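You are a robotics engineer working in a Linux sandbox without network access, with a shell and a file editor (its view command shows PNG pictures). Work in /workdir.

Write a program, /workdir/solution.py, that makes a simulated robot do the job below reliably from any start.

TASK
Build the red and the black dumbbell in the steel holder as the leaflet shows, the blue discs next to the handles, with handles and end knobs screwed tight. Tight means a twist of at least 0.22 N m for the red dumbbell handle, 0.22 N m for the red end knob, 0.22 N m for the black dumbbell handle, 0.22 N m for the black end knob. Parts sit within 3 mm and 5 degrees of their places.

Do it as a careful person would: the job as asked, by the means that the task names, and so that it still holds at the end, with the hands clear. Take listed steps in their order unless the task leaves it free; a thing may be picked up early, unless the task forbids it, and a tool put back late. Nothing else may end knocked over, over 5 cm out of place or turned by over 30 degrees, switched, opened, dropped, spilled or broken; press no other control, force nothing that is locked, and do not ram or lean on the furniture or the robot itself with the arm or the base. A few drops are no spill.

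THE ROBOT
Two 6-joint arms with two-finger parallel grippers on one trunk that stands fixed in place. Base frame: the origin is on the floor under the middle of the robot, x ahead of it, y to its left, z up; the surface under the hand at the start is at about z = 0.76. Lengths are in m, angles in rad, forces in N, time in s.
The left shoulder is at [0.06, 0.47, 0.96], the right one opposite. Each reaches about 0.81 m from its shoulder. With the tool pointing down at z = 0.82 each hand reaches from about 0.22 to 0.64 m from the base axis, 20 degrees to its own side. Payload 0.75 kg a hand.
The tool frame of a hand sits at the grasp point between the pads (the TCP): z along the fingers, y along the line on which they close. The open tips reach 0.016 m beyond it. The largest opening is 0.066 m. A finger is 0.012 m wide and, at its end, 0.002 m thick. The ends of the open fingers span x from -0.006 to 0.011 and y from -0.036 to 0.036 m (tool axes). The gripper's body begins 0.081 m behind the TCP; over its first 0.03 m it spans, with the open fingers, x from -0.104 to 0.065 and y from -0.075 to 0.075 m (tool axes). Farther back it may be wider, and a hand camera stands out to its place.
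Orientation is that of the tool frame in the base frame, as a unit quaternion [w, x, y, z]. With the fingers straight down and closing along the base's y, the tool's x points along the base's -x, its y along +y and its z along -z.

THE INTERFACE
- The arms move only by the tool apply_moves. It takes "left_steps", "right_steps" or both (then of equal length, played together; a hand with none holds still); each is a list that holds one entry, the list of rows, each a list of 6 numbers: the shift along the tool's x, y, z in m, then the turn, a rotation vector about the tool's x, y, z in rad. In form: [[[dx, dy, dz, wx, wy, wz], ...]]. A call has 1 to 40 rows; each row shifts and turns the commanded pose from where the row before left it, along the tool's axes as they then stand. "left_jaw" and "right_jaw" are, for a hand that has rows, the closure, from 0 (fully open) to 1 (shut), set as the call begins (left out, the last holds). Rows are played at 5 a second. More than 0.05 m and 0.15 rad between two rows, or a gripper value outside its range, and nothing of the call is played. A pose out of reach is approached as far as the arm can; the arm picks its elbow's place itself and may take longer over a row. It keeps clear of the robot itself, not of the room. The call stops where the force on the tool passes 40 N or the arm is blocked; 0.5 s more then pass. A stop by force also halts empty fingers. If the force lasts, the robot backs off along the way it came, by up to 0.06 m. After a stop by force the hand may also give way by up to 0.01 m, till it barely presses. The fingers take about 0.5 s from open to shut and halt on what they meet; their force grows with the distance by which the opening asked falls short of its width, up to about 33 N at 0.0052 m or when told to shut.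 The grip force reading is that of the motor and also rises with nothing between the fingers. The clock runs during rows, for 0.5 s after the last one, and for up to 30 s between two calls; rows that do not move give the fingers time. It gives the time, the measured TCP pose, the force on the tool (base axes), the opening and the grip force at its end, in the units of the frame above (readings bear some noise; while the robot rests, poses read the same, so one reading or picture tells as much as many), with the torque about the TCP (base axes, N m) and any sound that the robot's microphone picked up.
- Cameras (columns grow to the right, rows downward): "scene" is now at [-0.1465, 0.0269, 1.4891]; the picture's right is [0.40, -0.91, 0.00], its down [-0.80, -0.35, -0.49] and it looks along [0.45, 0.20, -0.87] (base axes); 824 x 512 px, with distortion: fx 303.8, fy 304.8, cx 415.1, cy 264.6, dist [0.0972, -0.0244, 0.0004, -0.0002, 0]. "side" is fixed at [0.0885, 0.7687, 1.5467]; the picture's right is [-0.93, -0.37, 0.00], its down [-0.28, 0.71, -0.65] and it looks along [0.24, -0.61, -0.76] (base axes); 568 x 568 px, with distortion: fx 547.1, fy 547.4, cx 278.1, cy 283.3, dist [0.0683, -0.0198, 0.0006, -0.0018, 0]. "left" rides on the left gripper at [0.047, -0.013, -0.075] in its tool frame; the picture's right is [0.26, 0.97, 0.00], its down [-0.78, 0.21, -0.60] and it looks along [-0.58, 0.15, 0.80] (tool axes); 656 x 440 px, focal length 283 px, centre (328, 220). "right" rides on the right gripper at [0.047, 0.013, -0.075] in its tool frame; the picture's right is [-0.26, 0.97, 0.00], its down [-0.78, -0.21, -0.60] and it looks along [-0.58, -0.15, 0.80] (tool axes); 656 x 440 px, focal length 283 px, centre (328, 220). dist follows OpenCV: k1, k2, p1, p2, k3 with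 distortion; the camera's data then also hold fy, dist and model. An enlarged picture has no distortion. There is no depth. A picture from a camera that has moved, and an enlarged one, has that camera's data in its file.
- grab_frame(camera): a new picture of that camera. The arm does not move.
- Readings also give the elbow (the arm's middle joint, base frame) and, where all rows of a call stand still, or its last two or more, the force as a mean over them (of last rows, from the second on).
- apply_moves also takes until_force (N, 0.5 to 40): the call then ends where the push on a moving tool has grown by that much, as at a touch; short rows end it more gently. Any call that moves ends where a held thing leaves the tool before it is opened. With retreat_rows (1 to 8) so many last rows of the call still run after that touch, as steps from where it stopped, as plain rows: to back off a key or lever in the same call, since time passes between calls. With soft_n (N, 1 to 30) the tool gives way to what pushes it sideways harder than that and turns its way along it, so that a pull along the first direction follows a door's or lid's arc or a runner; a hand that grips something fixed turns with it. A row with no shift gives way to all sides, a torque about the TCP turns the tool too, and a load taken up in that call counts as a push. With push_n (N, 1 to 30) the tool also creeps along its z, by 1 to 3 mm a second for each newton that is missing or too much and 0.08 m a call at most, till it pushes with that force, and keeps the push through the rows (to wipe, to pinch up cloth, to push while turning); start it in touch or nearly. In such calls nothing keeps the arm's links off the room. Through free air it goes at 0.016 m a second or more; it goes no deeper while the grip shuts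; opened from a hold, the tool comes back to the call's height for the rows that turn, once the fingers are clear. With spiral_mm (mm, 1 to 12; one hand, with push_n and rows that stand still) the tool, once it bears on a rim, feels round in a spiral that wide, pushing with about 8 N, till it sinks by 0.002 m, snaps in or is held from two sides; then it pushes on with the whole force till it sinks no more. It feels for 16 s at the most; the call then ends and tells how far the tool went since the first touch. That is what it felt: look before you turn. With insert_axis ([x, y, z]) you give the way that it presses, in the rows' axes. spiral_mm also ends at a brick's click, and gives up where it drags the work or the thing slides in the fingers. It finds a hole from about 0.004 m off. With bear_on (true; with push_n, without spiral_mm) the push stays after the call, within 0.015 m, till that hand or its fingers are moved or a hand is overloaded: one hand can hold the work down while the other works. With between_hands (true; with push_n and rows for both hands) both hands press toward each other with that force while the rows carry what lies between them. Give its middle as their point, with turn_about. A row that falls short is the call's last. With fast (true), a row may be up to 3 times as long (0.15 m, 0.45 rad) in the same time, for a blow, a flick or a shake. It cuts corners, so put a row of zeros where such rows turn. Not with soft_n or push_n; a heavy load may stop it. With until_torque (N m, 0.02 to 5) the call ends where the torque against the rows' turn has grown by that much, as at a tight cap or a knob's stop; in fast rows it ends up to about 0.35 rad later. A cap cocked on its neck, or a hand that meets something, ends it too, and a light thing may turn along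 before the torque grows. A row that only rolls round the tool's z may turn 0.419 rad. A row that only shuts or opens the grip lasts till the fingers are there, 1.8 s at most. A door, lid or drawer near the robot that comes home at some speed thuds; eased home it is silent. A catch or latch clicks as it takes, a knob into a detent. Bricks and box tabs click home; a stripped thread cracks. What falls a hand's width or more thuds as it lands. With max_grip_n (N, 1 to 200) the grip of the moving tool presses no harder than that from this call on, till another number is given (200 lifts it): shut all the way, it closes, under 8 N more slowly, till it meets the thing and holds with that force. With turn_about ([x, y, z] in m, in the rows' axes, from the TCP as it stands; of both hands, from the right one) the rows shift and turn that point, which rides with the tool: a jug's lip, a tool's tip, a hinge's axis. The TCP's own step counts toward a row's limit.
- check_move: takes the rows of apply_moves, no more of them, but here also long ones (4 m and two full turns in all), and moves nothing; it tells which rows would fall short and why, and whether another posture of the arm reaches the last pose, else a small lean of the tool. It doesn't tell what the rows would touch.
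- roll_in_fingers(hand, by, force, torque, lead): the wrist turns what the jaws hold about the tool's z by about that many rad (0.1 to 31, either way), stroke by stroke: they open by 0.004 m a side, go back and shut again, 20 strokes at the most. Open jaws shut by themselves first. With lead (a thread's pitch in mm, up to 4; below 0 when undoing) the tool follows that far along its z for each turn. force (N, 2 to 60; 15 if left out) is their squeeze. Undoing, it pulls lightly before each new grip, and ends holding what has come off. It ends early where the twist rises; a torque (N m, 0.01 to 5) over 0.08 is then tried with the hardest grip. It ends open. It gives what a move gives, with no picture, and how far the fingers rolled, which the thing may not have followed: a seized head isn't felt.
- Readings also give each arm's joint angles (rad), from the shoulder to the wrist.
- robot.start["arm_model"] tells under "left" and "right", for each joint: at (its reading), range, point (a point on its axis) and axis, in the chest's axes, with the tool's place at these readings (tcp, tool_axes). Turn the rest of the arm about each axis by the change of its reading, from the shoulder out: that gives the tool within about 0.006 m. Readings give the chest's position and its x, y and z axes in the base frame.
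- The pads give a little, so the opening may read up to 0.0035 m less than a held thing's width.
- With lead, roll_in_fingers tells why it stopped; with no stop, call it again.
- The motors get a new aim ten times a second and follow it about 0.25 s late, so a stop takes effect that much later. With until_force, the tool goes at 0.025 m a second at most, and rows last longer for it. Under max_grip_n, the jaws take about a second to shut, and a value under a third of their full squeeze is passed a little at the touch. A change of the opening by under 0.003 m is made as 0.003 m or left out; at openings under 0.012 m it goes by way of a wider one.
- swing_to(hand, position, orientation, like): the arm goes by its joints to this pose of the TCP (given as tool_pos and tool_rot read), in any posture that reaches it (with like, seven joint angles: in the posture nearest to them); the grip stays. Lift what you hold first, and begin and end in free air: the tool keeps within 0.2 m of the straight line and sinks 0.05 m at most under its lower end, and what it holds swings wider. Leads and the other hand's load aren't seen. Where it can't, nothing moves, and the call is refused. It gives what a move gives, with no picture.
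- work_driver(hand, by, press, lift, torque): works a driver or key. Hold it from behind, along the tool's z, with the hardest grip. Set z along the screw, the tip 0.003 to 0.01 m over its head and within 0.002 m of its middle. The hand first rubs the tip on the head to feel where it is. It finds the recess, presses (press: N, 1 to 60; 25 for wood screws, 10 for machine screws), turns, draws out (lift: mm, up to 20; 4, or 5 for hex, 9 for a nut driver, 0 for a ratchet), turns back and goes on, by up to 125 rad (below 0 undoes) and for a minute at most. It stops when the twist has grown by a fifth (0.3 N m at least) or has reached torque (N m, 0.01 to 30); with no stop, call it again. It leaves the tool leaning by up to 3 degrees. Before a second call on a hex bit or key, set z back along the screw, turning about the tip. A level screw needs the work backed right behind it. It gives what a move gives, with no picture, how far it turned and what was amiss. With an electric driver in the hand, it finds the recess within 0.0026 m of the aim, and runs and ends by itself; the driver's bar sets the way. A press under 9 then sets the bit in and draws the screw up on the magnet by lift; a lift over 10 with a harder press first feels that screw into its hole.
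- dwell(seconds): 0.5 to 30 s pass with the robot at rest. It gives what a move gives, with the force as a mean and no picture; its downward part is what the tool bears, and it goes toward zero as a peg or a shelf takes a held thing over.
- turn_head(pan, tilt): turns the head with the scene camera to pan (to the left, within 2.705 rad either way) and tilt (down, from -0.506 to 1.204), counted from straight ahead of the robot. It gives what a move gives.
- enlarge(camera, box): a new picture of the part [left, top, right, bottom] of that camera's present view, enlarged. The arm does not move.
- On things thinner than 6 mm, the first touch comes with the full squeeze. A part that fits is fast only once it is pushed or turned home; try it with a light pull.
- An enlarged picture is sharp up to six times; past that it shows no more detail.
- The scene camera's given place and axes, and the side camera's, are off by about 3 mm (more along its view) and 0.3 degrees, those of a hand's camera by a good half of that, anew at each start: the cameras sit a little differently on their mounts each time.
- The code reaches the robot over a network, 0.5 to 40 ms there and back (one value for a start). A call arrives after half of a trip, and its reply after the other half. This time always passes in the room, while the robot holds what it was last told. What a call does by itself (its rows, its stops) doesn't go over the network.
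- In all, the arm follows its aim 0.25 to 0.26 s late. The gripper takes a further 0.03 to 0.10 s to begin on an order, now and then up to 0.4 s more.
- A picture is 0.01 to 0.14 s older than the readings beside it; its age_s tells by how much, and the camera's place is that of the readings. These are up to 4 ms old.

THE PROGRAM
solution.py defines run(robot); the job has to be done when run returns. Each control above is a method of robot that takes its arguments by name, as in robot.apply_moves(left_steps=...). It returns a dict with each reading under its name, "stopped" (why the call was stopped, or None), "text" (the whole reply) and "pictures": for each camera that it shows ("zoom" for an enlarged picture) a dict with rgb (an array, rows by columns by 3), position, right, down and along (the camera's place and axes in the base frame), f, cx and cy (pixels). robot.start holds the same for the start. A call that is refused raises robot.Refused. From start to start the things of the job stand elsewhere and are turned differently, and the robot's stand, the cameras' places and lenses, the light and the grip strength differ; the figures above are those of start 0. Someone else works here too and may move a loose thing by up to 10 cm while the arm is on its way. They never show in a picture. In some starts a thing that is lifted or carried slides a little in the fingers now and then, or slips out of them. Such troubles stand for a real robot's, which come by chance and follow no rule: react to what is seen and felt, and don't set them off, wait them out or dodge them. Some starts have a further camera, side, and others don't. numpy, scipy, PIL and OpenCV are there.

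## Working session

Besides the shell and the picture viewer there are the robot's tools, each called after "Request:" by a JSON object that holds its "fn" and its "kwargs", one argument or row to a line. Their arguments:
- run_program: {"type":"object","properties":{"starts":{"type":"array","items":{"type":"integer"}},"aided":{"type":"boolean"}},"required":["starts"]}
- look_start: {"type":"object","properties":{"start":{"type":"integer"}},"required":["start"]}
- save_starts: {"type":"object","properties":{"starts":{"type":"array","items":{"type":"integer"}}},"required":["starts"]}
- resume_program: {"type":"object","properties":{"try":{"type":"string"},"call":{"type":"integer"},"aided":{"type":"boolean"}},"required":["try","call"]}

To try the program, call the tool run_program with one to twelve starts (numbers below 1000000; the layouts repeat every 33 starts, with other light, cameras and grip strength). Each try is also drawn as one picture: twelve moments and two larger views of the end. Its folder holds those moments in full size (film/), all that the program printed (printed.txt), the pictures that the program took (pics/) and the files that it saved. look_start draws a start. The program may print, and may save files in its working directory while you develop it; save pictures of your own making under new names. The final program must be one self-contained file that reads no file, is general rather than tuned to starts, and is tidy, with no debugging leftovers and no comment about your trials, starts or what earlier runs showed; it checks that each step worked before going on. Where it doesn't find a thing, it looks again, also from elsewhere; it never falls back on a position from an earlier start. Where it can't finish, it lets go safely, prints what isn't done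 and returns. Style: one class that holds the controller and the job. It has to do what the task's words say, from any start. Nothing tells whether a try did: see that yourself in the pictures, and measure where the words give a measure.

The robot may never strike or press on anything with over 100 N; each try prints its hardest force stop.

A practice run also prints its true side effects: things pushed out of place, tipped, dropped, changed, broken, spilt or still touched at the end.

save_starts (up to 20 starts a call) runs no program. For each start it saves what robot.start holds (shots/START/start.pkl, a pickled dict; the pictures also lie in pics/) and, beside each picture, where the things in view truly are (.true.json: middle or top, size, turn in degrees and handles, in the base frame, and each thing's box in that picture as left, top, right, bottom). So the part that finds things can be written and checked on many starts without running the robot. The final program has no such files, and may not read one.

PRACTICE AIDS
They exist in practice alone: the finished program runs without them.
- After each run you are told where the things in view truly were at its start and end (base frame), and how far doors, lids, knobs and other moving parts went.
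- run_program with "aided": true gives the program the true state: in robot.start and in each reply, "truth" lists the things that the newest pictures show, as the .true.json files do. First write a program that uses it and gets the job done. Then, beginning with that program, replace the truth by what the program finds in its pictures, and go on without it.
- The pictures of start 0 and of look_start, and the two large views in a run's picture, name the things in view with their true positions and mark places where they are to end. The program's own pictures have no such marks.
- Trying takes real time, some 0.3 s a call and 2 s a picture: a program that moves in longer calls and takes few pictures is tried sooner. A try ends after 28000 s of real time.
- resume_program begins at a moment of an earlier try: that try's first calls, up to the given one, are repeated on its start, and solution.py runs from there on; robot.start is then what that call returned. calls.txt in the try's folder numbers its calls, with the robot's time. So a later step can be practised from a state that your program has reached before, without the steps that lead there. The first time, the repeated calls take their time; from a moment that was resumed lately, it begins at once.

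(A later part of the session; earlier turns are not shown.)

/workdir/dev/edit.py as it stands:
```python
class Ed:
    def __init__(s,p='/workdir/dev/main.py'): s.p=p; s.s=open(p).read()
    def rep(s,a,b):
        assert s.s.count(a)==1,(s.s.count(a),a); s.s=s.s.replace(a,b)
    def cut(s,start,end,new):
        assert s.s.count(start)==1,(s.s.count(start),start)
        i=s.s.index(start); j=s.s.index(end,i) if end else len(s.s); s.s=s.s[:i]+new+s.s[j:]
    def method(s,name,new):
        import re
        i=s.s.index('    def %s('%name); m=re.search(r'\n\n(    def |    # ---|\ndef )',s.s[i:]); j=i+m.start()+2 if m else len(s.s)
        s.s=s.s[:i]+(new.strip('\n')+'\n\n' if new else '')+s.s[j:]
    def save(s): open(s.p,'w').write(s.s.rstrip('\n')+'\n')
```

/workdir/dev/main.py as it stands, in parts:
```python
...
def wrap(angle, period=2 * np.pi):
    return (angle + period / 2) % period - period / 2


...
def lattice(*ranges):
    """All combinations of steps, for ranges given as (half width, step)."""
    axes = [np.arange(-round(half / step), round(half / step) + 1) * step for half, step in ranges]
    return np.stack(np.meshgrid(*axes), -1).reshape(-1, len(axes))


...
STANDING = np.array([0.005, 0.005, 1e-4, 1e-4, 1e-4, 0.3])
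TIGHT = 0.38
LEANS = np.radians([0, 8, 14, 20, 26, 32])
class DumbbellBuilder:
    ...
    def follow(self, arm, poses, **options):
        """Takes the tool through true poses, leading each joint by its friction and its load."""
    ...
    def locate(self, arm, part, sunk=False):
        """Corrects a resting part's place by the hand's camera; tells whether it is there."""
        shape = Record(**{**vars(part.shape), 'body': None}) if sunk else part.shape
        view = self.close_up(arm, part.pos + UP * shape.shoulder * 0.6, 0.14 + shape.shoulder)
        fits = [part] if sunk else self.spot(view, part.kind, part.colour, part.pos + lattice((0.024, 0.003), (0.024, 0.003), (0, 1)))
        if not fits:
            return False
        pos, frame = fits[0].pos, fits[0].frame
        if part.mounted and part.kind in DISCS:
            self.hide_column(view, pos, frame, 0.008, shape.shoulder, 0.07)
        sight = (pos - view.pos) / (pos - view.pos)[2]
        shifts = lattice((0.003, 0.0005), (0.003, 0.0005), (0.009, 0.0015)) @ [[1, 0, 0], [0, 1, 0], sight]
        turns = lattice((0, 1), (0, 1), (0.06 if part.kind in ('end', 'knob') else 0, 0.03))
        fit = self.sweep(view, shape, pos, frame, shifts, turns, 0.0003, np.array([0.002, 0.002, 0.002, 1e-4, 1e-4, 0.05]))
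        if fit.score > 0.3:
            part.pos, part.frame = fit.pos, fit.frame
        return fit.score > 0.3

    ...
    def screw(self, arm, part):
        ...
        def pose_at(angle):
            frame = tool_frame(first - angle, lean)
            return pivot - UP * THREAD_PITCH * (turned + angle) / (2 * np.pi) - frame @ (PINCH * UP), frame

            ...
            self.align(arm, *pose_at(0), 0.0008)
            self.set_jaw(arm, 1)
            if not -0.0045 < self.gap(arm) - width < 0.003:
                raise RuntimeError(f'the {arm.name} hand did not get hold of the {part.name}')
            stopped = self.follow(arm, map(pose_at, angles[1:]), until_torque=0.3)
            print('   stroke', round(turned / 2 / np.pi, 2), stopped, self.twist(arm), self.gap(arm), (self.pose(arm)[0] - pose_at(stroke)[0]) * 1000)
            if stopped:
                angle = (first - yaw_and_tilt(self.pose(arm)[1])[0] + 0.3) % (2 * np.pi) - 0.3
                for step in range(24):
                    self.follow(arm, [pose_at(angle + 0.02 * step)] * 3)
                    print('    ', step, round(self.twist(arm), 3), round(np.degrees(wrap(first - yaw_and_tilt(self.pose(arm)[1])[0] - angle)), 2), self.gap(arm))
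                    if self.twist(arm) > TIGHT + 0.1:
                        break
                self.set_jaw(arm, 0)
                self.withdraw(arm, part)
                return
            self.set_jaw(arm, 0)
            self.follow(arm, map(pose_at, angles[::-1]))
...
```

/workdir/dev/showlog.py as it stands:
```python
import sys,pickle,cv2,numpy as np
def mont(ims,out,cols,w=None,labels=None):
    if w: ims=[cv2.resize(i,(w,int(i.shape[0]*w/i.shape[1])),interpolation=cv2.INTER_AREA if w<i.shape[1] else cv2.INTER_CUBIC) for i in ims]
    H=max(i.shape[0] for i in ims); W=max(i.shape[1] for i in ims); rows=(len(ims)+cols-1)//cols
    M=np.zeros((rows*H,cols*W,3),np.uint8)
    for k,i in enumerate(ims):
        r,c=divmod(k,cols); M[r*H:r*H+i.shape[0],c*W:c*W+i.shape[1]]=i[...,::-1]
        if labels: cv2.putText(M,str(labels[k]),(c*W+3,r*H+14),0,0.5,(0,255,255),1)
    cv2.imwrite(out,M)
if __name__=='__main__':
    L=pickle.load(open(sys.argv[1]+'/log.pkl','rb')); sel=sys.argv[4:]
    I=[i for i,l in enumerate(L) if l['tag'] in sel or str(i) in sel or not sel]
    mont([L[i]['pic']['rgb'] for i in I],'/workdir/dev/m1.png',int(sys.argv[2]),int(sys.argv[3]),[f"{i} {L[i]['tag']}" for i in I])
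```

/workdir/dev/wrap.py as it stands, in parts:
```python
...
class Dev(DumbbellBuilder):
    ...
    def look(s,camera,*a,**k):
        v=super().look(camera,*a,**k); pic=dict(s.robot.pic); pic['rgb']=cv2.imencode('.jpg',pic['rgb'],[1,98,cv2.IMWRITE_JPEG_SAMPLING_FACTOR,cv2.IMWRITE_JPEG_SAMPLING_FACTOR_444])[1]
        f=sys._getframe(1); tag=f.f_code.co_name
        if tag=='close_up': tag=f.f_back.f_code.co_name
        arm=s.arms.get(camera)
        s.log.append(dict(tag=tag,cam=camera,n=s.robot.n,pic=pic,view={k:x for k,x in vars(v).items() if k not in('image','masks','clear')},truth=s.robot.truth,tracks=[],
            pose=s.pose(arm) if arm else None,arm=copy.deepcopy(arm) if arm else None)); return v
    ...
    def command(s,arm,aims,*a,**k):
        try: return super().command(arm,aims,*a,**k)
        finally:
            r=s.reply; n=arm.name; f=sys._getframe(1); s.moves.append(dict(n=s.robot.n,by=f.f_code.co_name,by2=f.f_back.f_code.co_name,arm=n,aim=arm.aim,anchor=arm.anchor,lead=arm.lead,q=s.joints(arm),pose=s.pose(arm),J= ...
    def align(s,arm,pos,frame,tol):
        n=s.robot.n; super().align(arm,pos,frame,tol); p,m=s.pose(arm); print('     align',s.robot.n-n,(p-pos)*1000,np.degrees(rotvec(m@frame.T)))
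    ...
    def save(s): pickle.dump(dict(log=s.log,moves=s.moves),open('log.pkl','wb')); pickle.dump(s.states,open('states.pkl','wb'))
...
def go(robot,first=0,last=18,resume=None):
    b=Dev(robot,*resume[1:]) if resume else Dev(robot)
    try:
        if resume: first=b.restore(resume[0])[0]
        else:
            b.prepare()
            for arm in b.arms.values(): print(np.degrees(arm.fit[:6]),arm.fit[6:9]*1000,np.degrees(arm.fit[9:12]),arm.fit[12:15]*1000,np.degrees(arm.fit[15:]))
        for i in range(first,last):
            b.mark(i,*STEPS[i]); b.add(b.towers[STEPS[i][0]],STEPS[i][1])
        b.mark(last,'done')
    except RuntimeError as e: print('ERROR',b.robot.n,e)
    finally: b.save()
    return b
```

Request:
{"fn": "resume_program", "kwargs": {
  "try": "023_start0",
  "call": 311,
  "aided": true
}}

```text
start 0: the program ran to its end; ended at 1117 s after 154 calls; force stops 0; side effects: none; picture: runs/025_start0/film.png
truly, at the start (base frame, m): steel dumbbell holder middle [0.366, 0.149, 0.77], turned 8.0 degrees; red dumbbell end middle [0.441, 0.45, 0.809], turned -87.0 degrees; small weight disc middle [0.277, 0.53, 0.771], turned -87.0 degrees; middle weight disc middle [0.365, -0.115, 0.773], turned -90.0 degrees; large weight disc middle [0.365, 0.358, 0.774], turned -87.0 degrees; large weight disc middle [0.285, -0.027, 0.774], turned -90.0 degrees; middle weight disc middle [0.285, -0.203, 0.773], turned -90.0 degrees; small weight disc middle [0.281, 0.442, 0.771], turned -87.0 degrees; black dumbbell end middle [0.445, -0.115, 0.809], turned -90.0 degrees; small weight disc middle [0.365, -0.203, 0.771], turned -90.0 degrees; middle weight disc middle [0.361, 0.446, 0.773], turned -87.0 degrees; large weight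 disc middle [0.285, 0.354, 0.774], turned -87.0 degrees; large weight disc middle [0.285, -0.115, 0.774], turned -90.0 degrees; middle weight disc middle [0.357, 0.534, 0.773], turned -87.0 degrees; small weight disc middle [0.365, -0.027, 0.771], turned -90.0 degrees; red dumbbell handle middle [0.437, 0.538, 0.86], turned -87.0 degrees
truly, at the end (base frame, m): steel dumbbell holder middle [0.366, 0.149, 0.77], turned 8.0 degrees; red dumbbell end middle [0.423, 0.157, 0.817], turned -55.0 degrees; small weight disc middle [0.424, 0.157, 0.801], turned -148.0 degrees; middle weight disc middle [0.365, -0.115, 0.773], turned -90.0 degrees; large weight disc middle [0.423, 0.157, 0.837], turned -111.0 degrees; large weight disc middle [0.285, -0.027, 0.774], turned -90.0 degrees; middle weight disc middle [0.308, 0.141, 0.818], turned -67.0 degrees; small weight disc middle [0.281, 0.442, 0.771], turned -87.0 degrees; black dumbbell end middle [0.308, 0.141, 0.817], turned -115.0 degrees; small weight disc middle [0.365, -0.203, 0.771], turned -90.0 degrees; middle weight disc middle [0.424, 0.157, 0.818], turned -113.0 degrees; large weight disc middle [0.285, 0.354, 0.774], turned -87.0 degrees; large weight disc middle [0.309, 0.14, 0.837], turned -77.0 degrees; middle weight disc middle [0.357, 0.534, 0.773], turned -87.0 degrees; small weight disc middle [0.308, 0.141, 0.801], turned -103.0 degrees; red dumbbell handle middle [0.423, 0.157, 0.943], turned -157.0 degrees
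he torque grew by the amount asked; the commanded pose is now the measured one -0.19972202520451648 0.0393 [0.15 0.61 1.51]
     0 -0.18 -0.48 0.0393
     1 0.1 0.49 0.0393
     2 0.13 1.3 0.0393
     3 0.2 2.68 0.0393
     4 0.381 3.0 0.0393
     5 0.59 3.97 0.0393
     plumb 108 lag 0.8 [-1.87  0.51]
#373 t=864 9 black handle
   pick right black handle lean 0 roll 0
    locate black handle True 0.78 moved [-1.89  0.65  1.02] err None
     align 4 [ 0.47 -0.09  1.41] [ 0.21 -0.03 -0.24]
     plumb -9 lag 1.6 [0.39 0.49]
     plumb 35 lag -4.8 [-0.19 -0.1 ]
    gap 0.0112
    hold True 0.85 [ -0.65  -0.14 144.35] d [-2.47 -0.14  0.25] [-0.1 -0.9 -0. ] err None None
    hold True 0.87 [ -0.55  -0.15 144.44] d [ 0.1  -0.01  0.09] [0.   0.05 0.  ] err None None
     align 5 [ 0.37 -0.22  1.47] [ 0.15 -0.13  0.03]
     plumb -14 lag 2.1 [ 0.09 -0.16]
     plumb 85 lag -7.0 [ 0.22 -0.41]
   pick left black handle lean 0 roll 0
    locate black handle True 0.87 moved [-0.95 -1.99  0.52] err None
     align 8 [-0.47 -0.37 -0.82] [-0.3   0.07  0.07]
     plumb -7 lag 2.6 [ 0.51 -0.81]
     plumb 35 lag 5.9 [-0.19 -0.44]
    gap 0.0112
    hold True 0.81 [  0.94   0.24 144.89] d [0.26 0.24 0.36] [-0.03  0.16  0.  ] err None None
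    tip 0.80 [-0.44  0.34  0.13]
    hold True 0.82 [  0.86   0.26 144.97] d [-0.08  0.02  0.07] [-0.02 -0.03  0.  ] err None None
     align 4 [ 0.17  0.16 -0.83] [-0.06 -0.02  0.  ]
     plumb -13 lag 2.4 [-0.69  0.68]
     plumb 84 lag -2.8 [-0.87  0.5 ]
    locate black handle True 0.83 moved [-0.18 -0.44  0.49] err None
  placed black handle True [-1.17  0.68  5.48]
     align 1 [-0.42 -0.54 -0.47] [-0.03 -0.33  0.07]
   stroke 0.0 None 0.1099828652685652 0.0389 [ 0.82  0.12 -0.5 ]
     align 2 [ 0.41 -0.29  0.23] [-0.03  0.14 -0.09]
   stroke 0.83 None 0.11135484631924993 0.0389 [ 0.4  -0.43  0.16]
     align 2 [ 0.02  0.92 -1.14] [ 0.13  0.31 -0.01]
   stroke 1.67 None 0.11162370439427909 0.038 [-0.71 -0.45 -0.88]
     align 2 [0.62 0.31 0.18] [-0.11  0.06  0.31]
   >> 458 ['stopped in row 30 (left hand): the torque grew by the amount asked; the commanded pose is now the measured one']
   stroke 2.5 stopped in row 30 (left hand): the torque grew by the amount asked; the commanded pose is now the measured one -0.14971804398955835 0.0373 [ 0.5  -0.53 -0.27]
     0 0.039 -0.25 0.0373
     1 0.13 0.33 0.0373
     2 0.25 1.22 0.0373
     3 0.34 2.37 0.0373
     4 0.619 2.44 0.0373
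     plumb 110 lag -0.9 [-0.96  0.57]
#465 t=1117 10 done
```

```bash
cd /workdir && head -32 runs/025_start0/printed.txt | cut -c1-200; python3 dev/show.py 025_start0 4 470
```

```text
#311 t=689 8 red handle
   pick left red handle lean 0 roll 0
    locate red handle True 0.82 moved [-0.46  0.05  0.14] err [ 0.24  0.03 -0.35]
     align 5 [0.32 0.17 1.28] [ 0.01 -0.12  0.2 ]
     plumb -9 lag -0.3 [ 0.43 -0.04]
     plumb 35 lag -2.2 [-3.09  0.04]
    gap 0.0112
    hold True 0.89 [ -0.64  -0.41 144.54] d [-3.22 -0.41  1.08] [ 0.26 -1.15 -0.01] err [ 0.83  0.34 -1.58] 1
    tip 0.85 [ 0.25 -0.38  0.11]
    hold True 0.89 [ -0.71  -0.4  144.47] d [-0.07  0.01 -0.07] [-0.   -0.04 -0.  ] err [ 1.14 -0.52 -0.54] 1
     align 3 [-0.34  0.85  0.65] [-0.24 -0.16 -0.34]
     plumb -15 lag 0.9 [ 0.34 -0.11]
     plumb 85 lag -3.3 [-0.37  0.44]
    locate red handle True 0.86 moved [-0.32  0.77  0.33] err [ 1.06 -0.41 -0.32]
  placed red handle True [-0.    0.67  5.18]
     align 1 [0.03 0.8  0.16] [ 0.23 -0.12  0.23]
   stroke 0.0 None 0.09999839742540659 0.0393 [ 0.13 -0.1   0.42]
     align 1 [ 0.24 -0.27  1.41] [-0.28  0.13 -0.17]
   stroke 0.83 None 0.10110790210206515 0.0389 [ 0.13 -0.32  1.56]
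     align 2 [ 0.33 -0.79  1.1 ] [-0.26 -0.03 -0.02]
   stroke 1.67 None 0.08034564429238025 0.0389 [ 0.54 -0.01  0.79]
     align 2 [-0.17 -0.31  1.08] [-0.09 -0.17  0.13]
   >> 365 ['stopped in row 30 (left hand): the torque grew by the amount asked; the commanded pose is now the measured one']
   stroke 2.5 stopped in row 30 (left hand): the torque grew by the amount asked; the commanded pose is now the measured one -0.19972202520451648 0.0393 [0.15 0.61 1.51]
     0 -0.18 -0.48 0.0393
     1 0.1 0.49 0.0393
     2 0.13 1.3 0.0393
     3 0.2 2.68 0.0393
     4 0.381 3.0 0.0393
     5 0.59 3.97 0.0393
     plumb 108 lag 0.8 [-1.87  0.51]
#373 t=864 9 black handle
```

View /workdir/dev/m1.png

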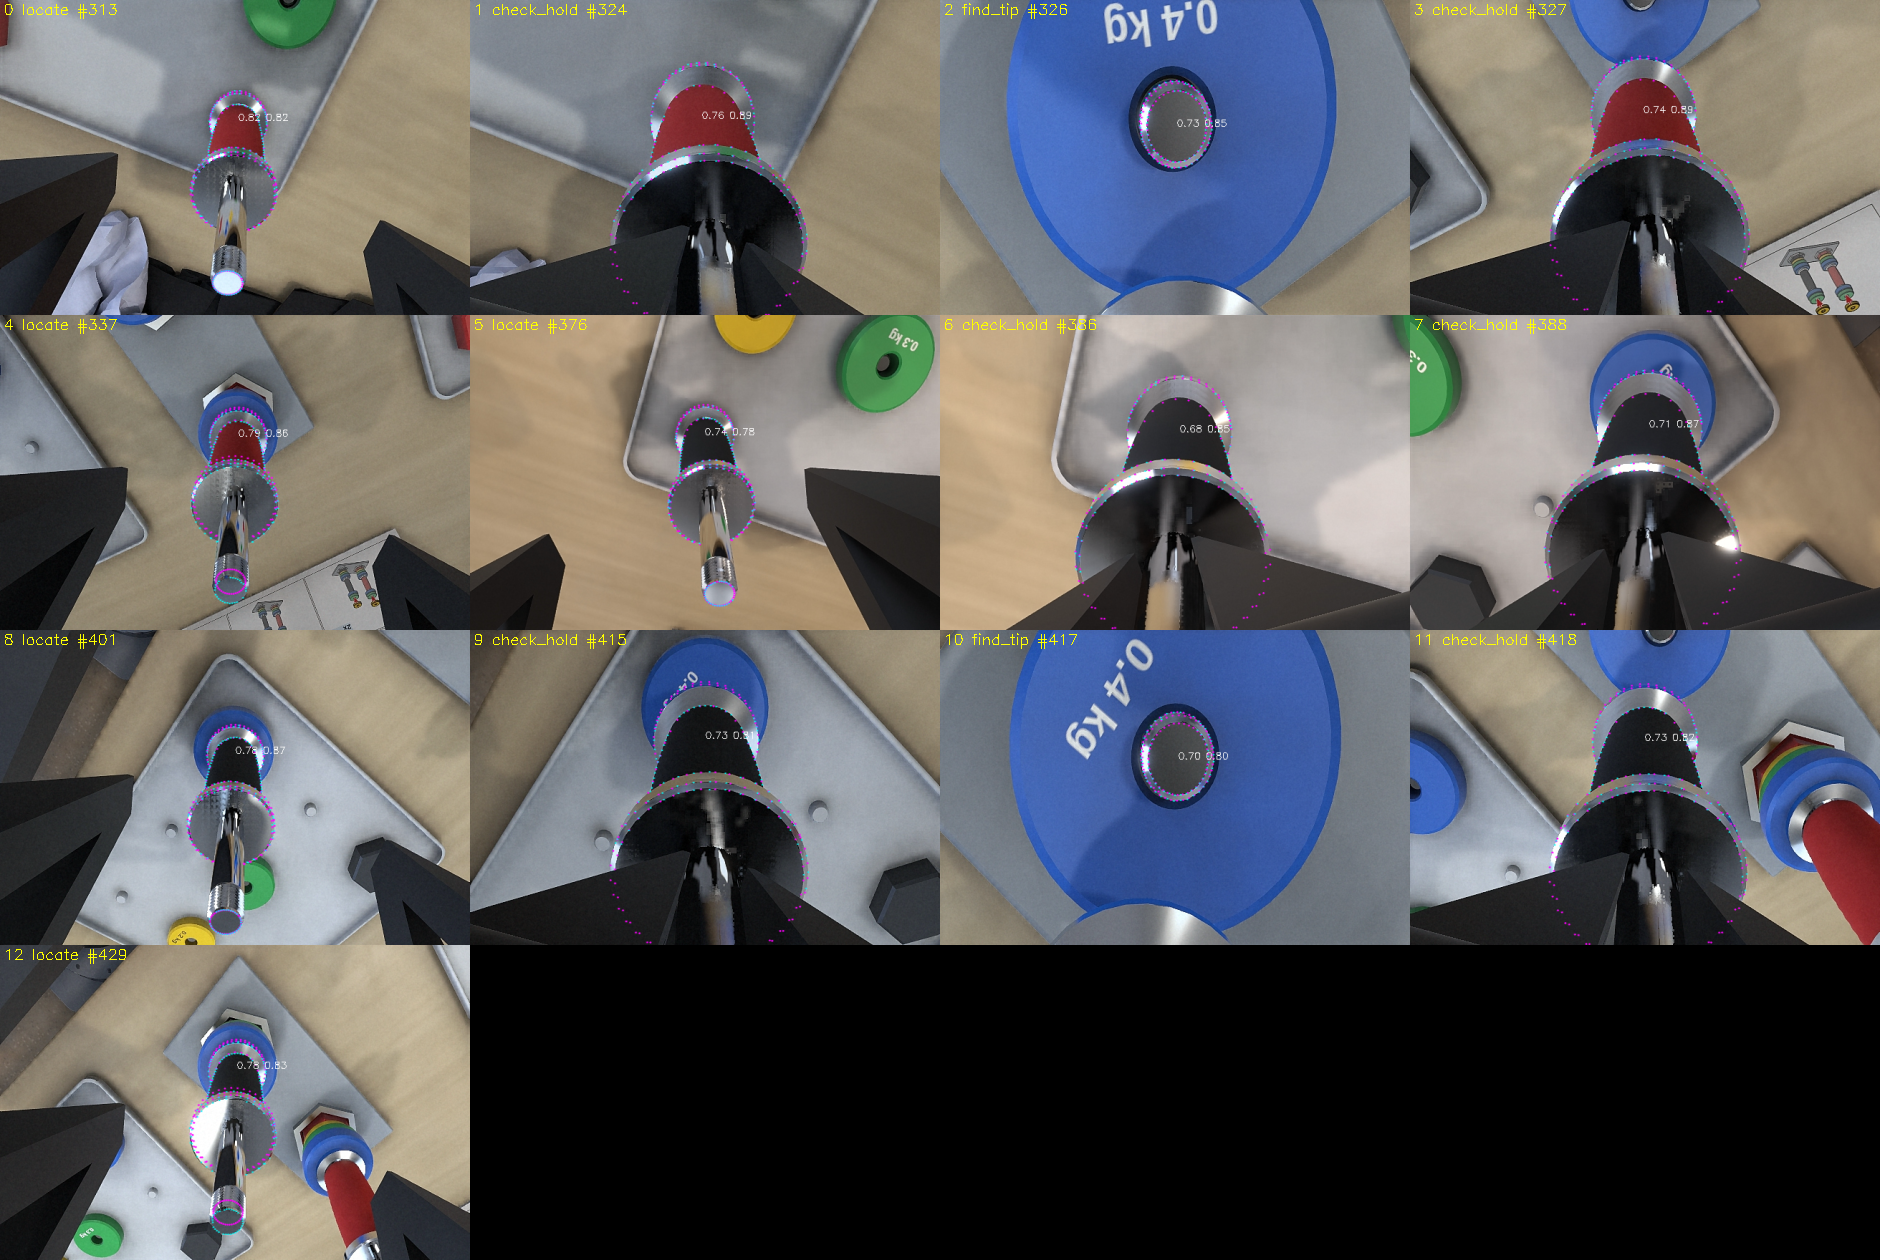

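```bash
cd /workdir && cat > solution.py <<'E'
import sys; sys.path.insert(0,'/workdir/dev')
from wrap import *
def run(robot): go(robot,last=18,resume=('025_start0',0,465))
E
```

```text
(no output)
```

Request:
{"fn": "resume_program", "kwargs": {
  "try": "025_start0",
  "call": 465,
  "aided": true
}}

```text
start 0: the program ran to its end; ended at 1148 s after 22 calls; force stops 0; side effects: bell black large low is still touched; picture: runs/026_start0/film.png
truly, at the start (base frame, m): steel dumbbell holder middle [0.366, 0.149, 0.77], turned 8.0 degrees; red dumbbell end middle [0.441, 0.45, 0.809], turned -87.0 degrees; small weight disc middle [0.277, 0.53, 0.771], turned -87.0 degrees; middle weight disc middle [0.365, -0.115, 0.773], turned -90.0 degrees; large weight disc middle [0.365, 0.358, 0.774], turned -87.0 degrees; large weight disc middle [0.285, -0.027, 0.774], turned -90.0 degrees; middle weight disc middle [0.285, -0.203, 0.773], turned -90.0 degrees; small weight disc middle [0.281, 0.442, 0.771], turned -87.0 degrees; black dumbbell end middle [0.445, -0.115, 0.809], turned -90.0 degrees; small weight disc middle [0.365, -0.203, 0.771], turned -90.0 degrees; middle weight disc middle [0.361, 0.446, 0.773], turned -87.0 degrees; large weight disc middle [0.285, 0.354, 0.774], turned -87.0 degrees; large weight disc middle [0.285, -0.115, 0.774], turned -90.0 degrees; middle weight disc middle [0.357, 0.534, 0.773], turned -87.0 degrees; small weight disc middle [0.365, -0.027, 0.771], turned -90.0 degrees; red dumbbell handle middle [0.437, 0.538, 0.86], turned -87.0 degrees
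truly, at the end (base frame, m): steel dumbbell holder middle [0.366, 0.149, 0.77], turned 8.0 degrees; red dumbbell end middle [0.424, 0.157, 0.817], turned -52.0 degrees; small weight disc middle [0.424, 0.156, 0.801], turned -145.0 degrees; middle weight disc middle [0.365, -0.115, 0.773], turned -90.0 degrees; large weight disc middle [0.424, 0.157, 0.837], turned -108.0 degrees; large weight disc middle [0.285, -0.027, 0.774], turned -90.0 degrees; middle weight disc middle [0.308, 0.141, 0.818], turned -64.0 degrees; small weight disc middle [0.28, 0.443, 0.771], turned -87.0 degrees; black dumbbell end middle [0.308, 0.141, 0.817], turned -112.0 degrees; small weight disc middle [0.365, -0.203, 0.771], turned -90.0 degrees; middle weight disc middle [0.424, 0.157, 0.818], turned -110.0 degrees; large weight disc middle [0.45, 0.129, 1.092], turned -101.0 degrees; large weight disc middle [0.308, 0.14, 0.837], turned -74.0 degrees; middle weight disc middle [0.356, 0.534, 0.773], turned -87.0 degrees; small weight disc middle [0.308, 0.141, 0.801], turned -100.0 degrees; red dumbbell handle middle [0.559, 0.098, 0.78], turned 33.0 degrees
#465 t=1112 10 red blue
   pick left blue disc of the red dumbbell lean 0 roll 0
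   >> 466 ['left hand out of reach, approached as far as the arm can: row 2 (row 2: joint 5 at its end (1 is at the shoulder); short by 0.013 m and 0.07 rad)']
    locate blue disc of the red dumbbell True 0.90 moved [-15.59   7.8   -1.09] err None
    locate blue disc of the red dumbbell True 0.95 moved [15.94 -8.27  1.19] err [ 1.63 -0.3   0.1 ]
    locate blue disc of the red dumbbell True 0.95 moved [-0.14  0.09 -0.12] err [ 1.49 -0.22 -0.03]
     align 2 [-0.22 -0.11 -0.81] [-0.08 -0.07 -0.03]
     plumb -21 lag 0.5 [0.23 0.01]
     plumb 35 lag -0.7 [-0.25  0.47]
    gap 0.0574
    hold True 0.94 [ 1.18  0.07 18.14] d [-0.11  0.07  0.04] [-0.   -0.26  0.  ] err [ 1.24 -0.75 -0.8 ] 0
    tip 0.30 None
    tip 0.26 None
    tip 0.32 None
    tip 0.25 None
ERROR 487 the top of the rod is not where it was
```

View /workdir/runs/026_start0/film.png

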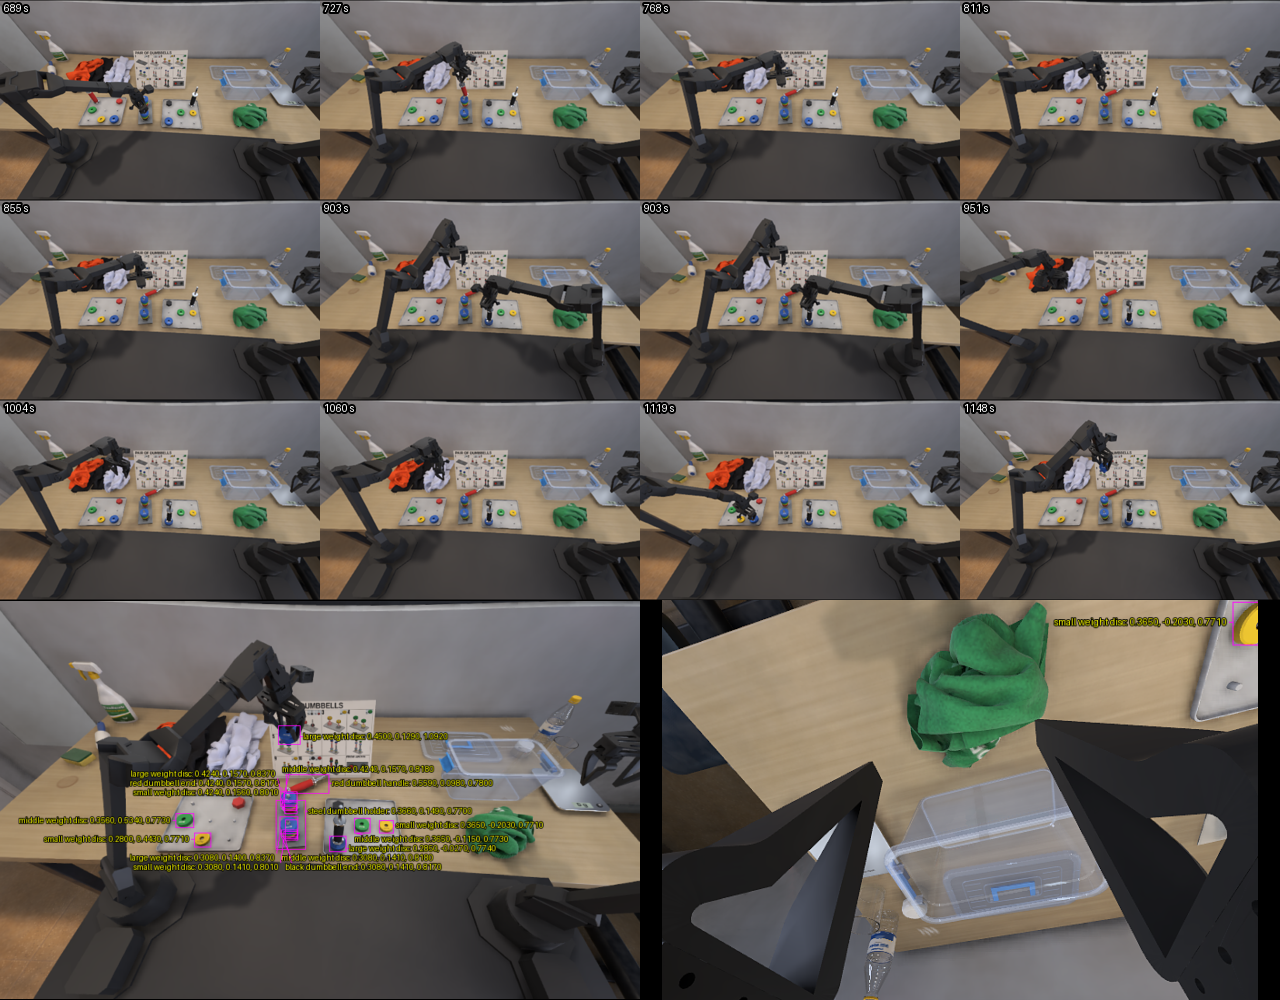

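```bash
cd /workdir && wc -l runs/025_start0/calls.txt runs/026_start0/calls.txt; head -3 runs/026_start0/calls.txt | cut -c1-200; diff <(cut -c1-100 runs/025_start0/calls.txt) <(cut -c1-100 runs/026_start0/calls.txt) | head -20; sed -n 360,375p runs/025_start0/calls.txt | cut -c1-160;  sed -n 360,375p runs/026_start0/calls.txt | cut -c1-160
```

```text
  465 runs/025_start0/calls.txt
  487 runs/026_start0/calls.txt
  952 total
1 1.0 s apply_moves
2 3.5 s apply_moves
3 5.3 s apply_moves
325,465c325,487
< 325 724.5 s apply_moves
< 326 724.6 s enlarge
< 327 724.8 s enlarge
< 328 726.6 s apply_moves
< 329 729.8 s apply_moves
< 330 732.9 s apply_moves
< 331 736.1 s apply_moves
< 332 738.8 s apply_moves
< 333 740.2 s apply_moves
< 334 741.5 s apply_moves
< 335 745.3 s apply_moves
< 336 747.3 s apply_moves
< 337 747.3 s enlarge
< 338 752.7 s apply_moves
< 339 754.7 s apply_moves
< 340 757.8 s apply_moves
< 341 758.9 s apply_moves
< 342 767.5 s apply_moves
< 343 769.1 s apply_moves
360 833.8 s apply_moves
361 835.6 s apply_moves
362 838.7 s apply_moves
363 841.9 s apply_moves
364 843.5 s apply_moves
365 850.1 s apply_moves
366 851.5 s apply_moves
367 852.8 s apply_moves
368 854.1 s apply_moves
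369 855.5 s apply_moves
370 856.8 s apply_moves
371 858.2 s apply_moves
372 859.3 s apply_moves
373 863.8 s apply_moves
374 868.6 s apply_moves
375 872.6 s apply_moves
360 835.3 s apply_moves
361 837.1 s apply_moves
362 840.2 s apply_moves
363 843.4 s apply_moves
364 844.9 s apply_moves
365 853.5 s apply_moves
366 854.8 s apply_moves
367 856.1 s apply_moves
368 857.5 s apply_moves
369 858.8 s apply_moves
370 860.2 s apply_moves
371 861.5 s apply_moves
372 862.8 s apply_moves
373 867.4 s apply_moves
374 868.9 s apply_moves
375 872.9 s apply_moves
```

```bash
cd /workdir && paste <(sed -n 305,345p runs/025_start0/calls.txt) <(sed -n 305,345p runs/026_start0/calls.txt); paste <(sed -n 372,405p runs/025_start0/calls.txt) <(sed -n 372,405p runs/026_start0/calls.txt)
```

```text
305 679.8 s apply_moves	305 679.8 s apply_moves
306 682.3 s apply_moves	306 682.3 s apply_moves
307 683.7 s apply_moves	307 683.7 s apply_moves
308 684.8 s apply_moves	308 684.8 s apply_moves
309 687.0 s apply_moves	309 687.0 s apply_moves
310 688.9 s apply_moves	310 688.9 s apply_moves
311 689.0 s enlarge	311 689.0 s enlarge
312 694.0 s apply_moves	312 694.0 s apply_moves
313 694.0 s enlarge	313 694.0 s enlarge
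314 695.7 s apply_moves	314 695.7 s apply_moves
315 697.2 s apply_moves	315 697.2 s apply_moves
316 700.4 s apply_moves	316 700.4 s apply_moves
317 703.5 s apply_moves	317 703.5 s apply_moves
318 706.6 s apply_moves	318 706.6 s apply_moves
319 709.8 s apply_moves	319 709.8 s apply_moves
320 712.9 s apply_moves	320 712.9 s apply_moves
321 714.7 s apply_moves	321 714.7 s apply_moves
322 716.0 s apply_moves	322 716.0 s apply_moves
323 719.2 s apply_moves	323 719.2 s apply_moves
324 719.2 s enlarge	324 719.2 s enlarge
325 724.5 s apply_moves	325 724.8 s apply_moves
326 724.6 s enlarge	326 724.8 s enlarge
327 724.8 s enlarge	327 725.0 s enlarge
328 726.6 s apply_moves	328 726.9 s apply_moves
329 729.8 s apply_moves	329 730.0 s apply_moves
330 732.9 s apply_moves	330 733.1 s apply_moves
331 736.1 s apply_moves	331 736.3 s apply_moves
332 738.8 s apply_moves	332 739.0 s apply_moves
333 740.2 s apply_moves	333 740.4 s apply_moves
334 741.5 s apply_moves	334 741.7 s apply_moves
335 745.3 s apply_moves	335 745.5 s apply_moves
336 747.3 s apply_moves	336 747.5 s apply_moves
337 747.3 s enlarge	337 747.5 s enlarge
338 752.7 s apply_moves	338 752.9 s apply_moves
339 754.7 s apply_moves	339 754.9 s apply_moves
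340 757.8 s apply_moves	340 758.0 s apply_moves
341 758.9 s apply_moves	341 759.3 s apply_moves
342 767.5 s apply_moves	342 767.9 s apply_moves
343 769.1 s apply_moves	343 769.5 s apply_moves
344 770.2 s apply_moves	344 771.0 s apply_moves
345 778.8 s apply_moves	345 779.6 s apply_moves
372 859.3 s apply_moves	372 862.8 s apply_moves
373 863.8 s apply_moves	373 867.4 s apply_moves
374 868.6 s apply_moves	374 868.9 s apply_moves
375 872.6 s apply_moves	375 872.9 s apply_moves
376 872.6 s enlarge	376 873.0 s enlarge
377 874.2 s apply_moves	377 874.5 s apply_moves
378 875.7 s apply_moves	378 876.1 s apply_moves
379 878.9 s apply_moves	379 879.2 s apply_moves
380 882.0 s apply_moves	380 882.4 s apply_moves
381 885.2 s apply_moves	381 885.5 s apply_moves
382 888.3 s apply_moves	382 888.6 s apply_moves
383 890.0 s apply_moves	383 890.4 s apply_moves
384 891.4 s apply_moves	384 891.7 s apply_moves
385 894.5 s apply_moves	385 894.9 s apply_moves
386 894.6 s enlarge	386 894.9 s enlarge
387 897.5 s apply_moves	387 897.8 s apply_moves
388 897.5 s enlarge	388 897.8 s enlarge
389 898.9 s apply_moves	389 899.3 s apply_moves
390 902.1 s apply_moves	390 902.5 s apply_moves
391 905.2 s apply_moves	391 905.7 s apply_moves
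392 908.4 s apply_moves	392 908.8 s apply_moves
393 911.5 s apply_moves	393 912.0 s apply_moves
394 914.6 s apply_moves	394 915.1 s apply_moves
395 917.4 s apply_moves	395 917.8 s apply_moves
396 918.8 s apply_moves	396 919.2 s apply_moves
397 920.1 s apply_moves	397 920.5 s apply_moves
398 923.8 s apply_moves	398 924.3 s apply_moves
399 929.3 s apply_moves	399 929.8 s apply_moves
400 935.0 s apply_moves	400 932.4 s apply_moves
401 935.0 s enlarge	401 932.4 s enlarge
402 936.6 s apply_moves	402 934.0 s apply_moves
403 938.1 s apply_moves	403 935.5 s apply_moves
404 941.3 s apply_moves	404 938.7 s apply_moves
405 944.4 s apply_moves	405 941.8 s apply_moves
```

```bash
cd /workdir && cat > dev/p1.py <<'E'
import sys; sys.path.insert(0,'/workdir/dev')
from edit import Ed
e=Ed()
e.rep("""                for step in range(24):
                    self.follow(arm, [pose_at(angle + 0.02 * step)] * 3)""","""                for step in range(40):
                    self.follow(arm, [pose_at(angle + 0.01 * step)] * 2)""")
e.rep("TIGHT = 0.38","TIGHT = 0.34")
e.rep("np.array([0.002, 0.002, 0.002, 1e-4, 1e-4, 0.05]))\n        if fit.score > 0.3:","np.array([0.002, 0.002, 0.002, tilt, tilt, 0.05]))\n        if fit.score > 0.3:")
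e.rep("""        turns = lattice((0, 1), (0, 1), (0.06 if part.kind in ('end', 'knob') else 0, 0.03))
""","""        tilt = 0.015 if part.kind == 'handle' else 1e-4
        turns = lattice((tilt, 0.015), (tilt, 0.015), (0.06 if part.kind in ('end', 'knob') else 0, 0.03))
""")
e.save()
e=Ed('/workdir/dev/wrap.py')
e.rep("    except RuntimeError as e: print('ERROR',b.robot.n,e)\n","""    except RuntimeError as e:
        print('ERROR',b.robot.n,e); b.look('scene',np.array([412,256]),500)
        for a in b.arms: b.look(a)
""")
e.rep("    finally: b.save()\n","""    finally:
        b.save(); print('END',b.robot.n,'cpu %.0f'%time.process_time(),[len(t.parts) for t in b.towers.values()])
""")
e.save()
E
python3 dev/p1.py; cat > solution.py <<'E'
import sys; sys.path.insert(0,'/workdir/dev')
from wrap import *
def run(robot): go(robot)
E
```

```text
(no output)
```

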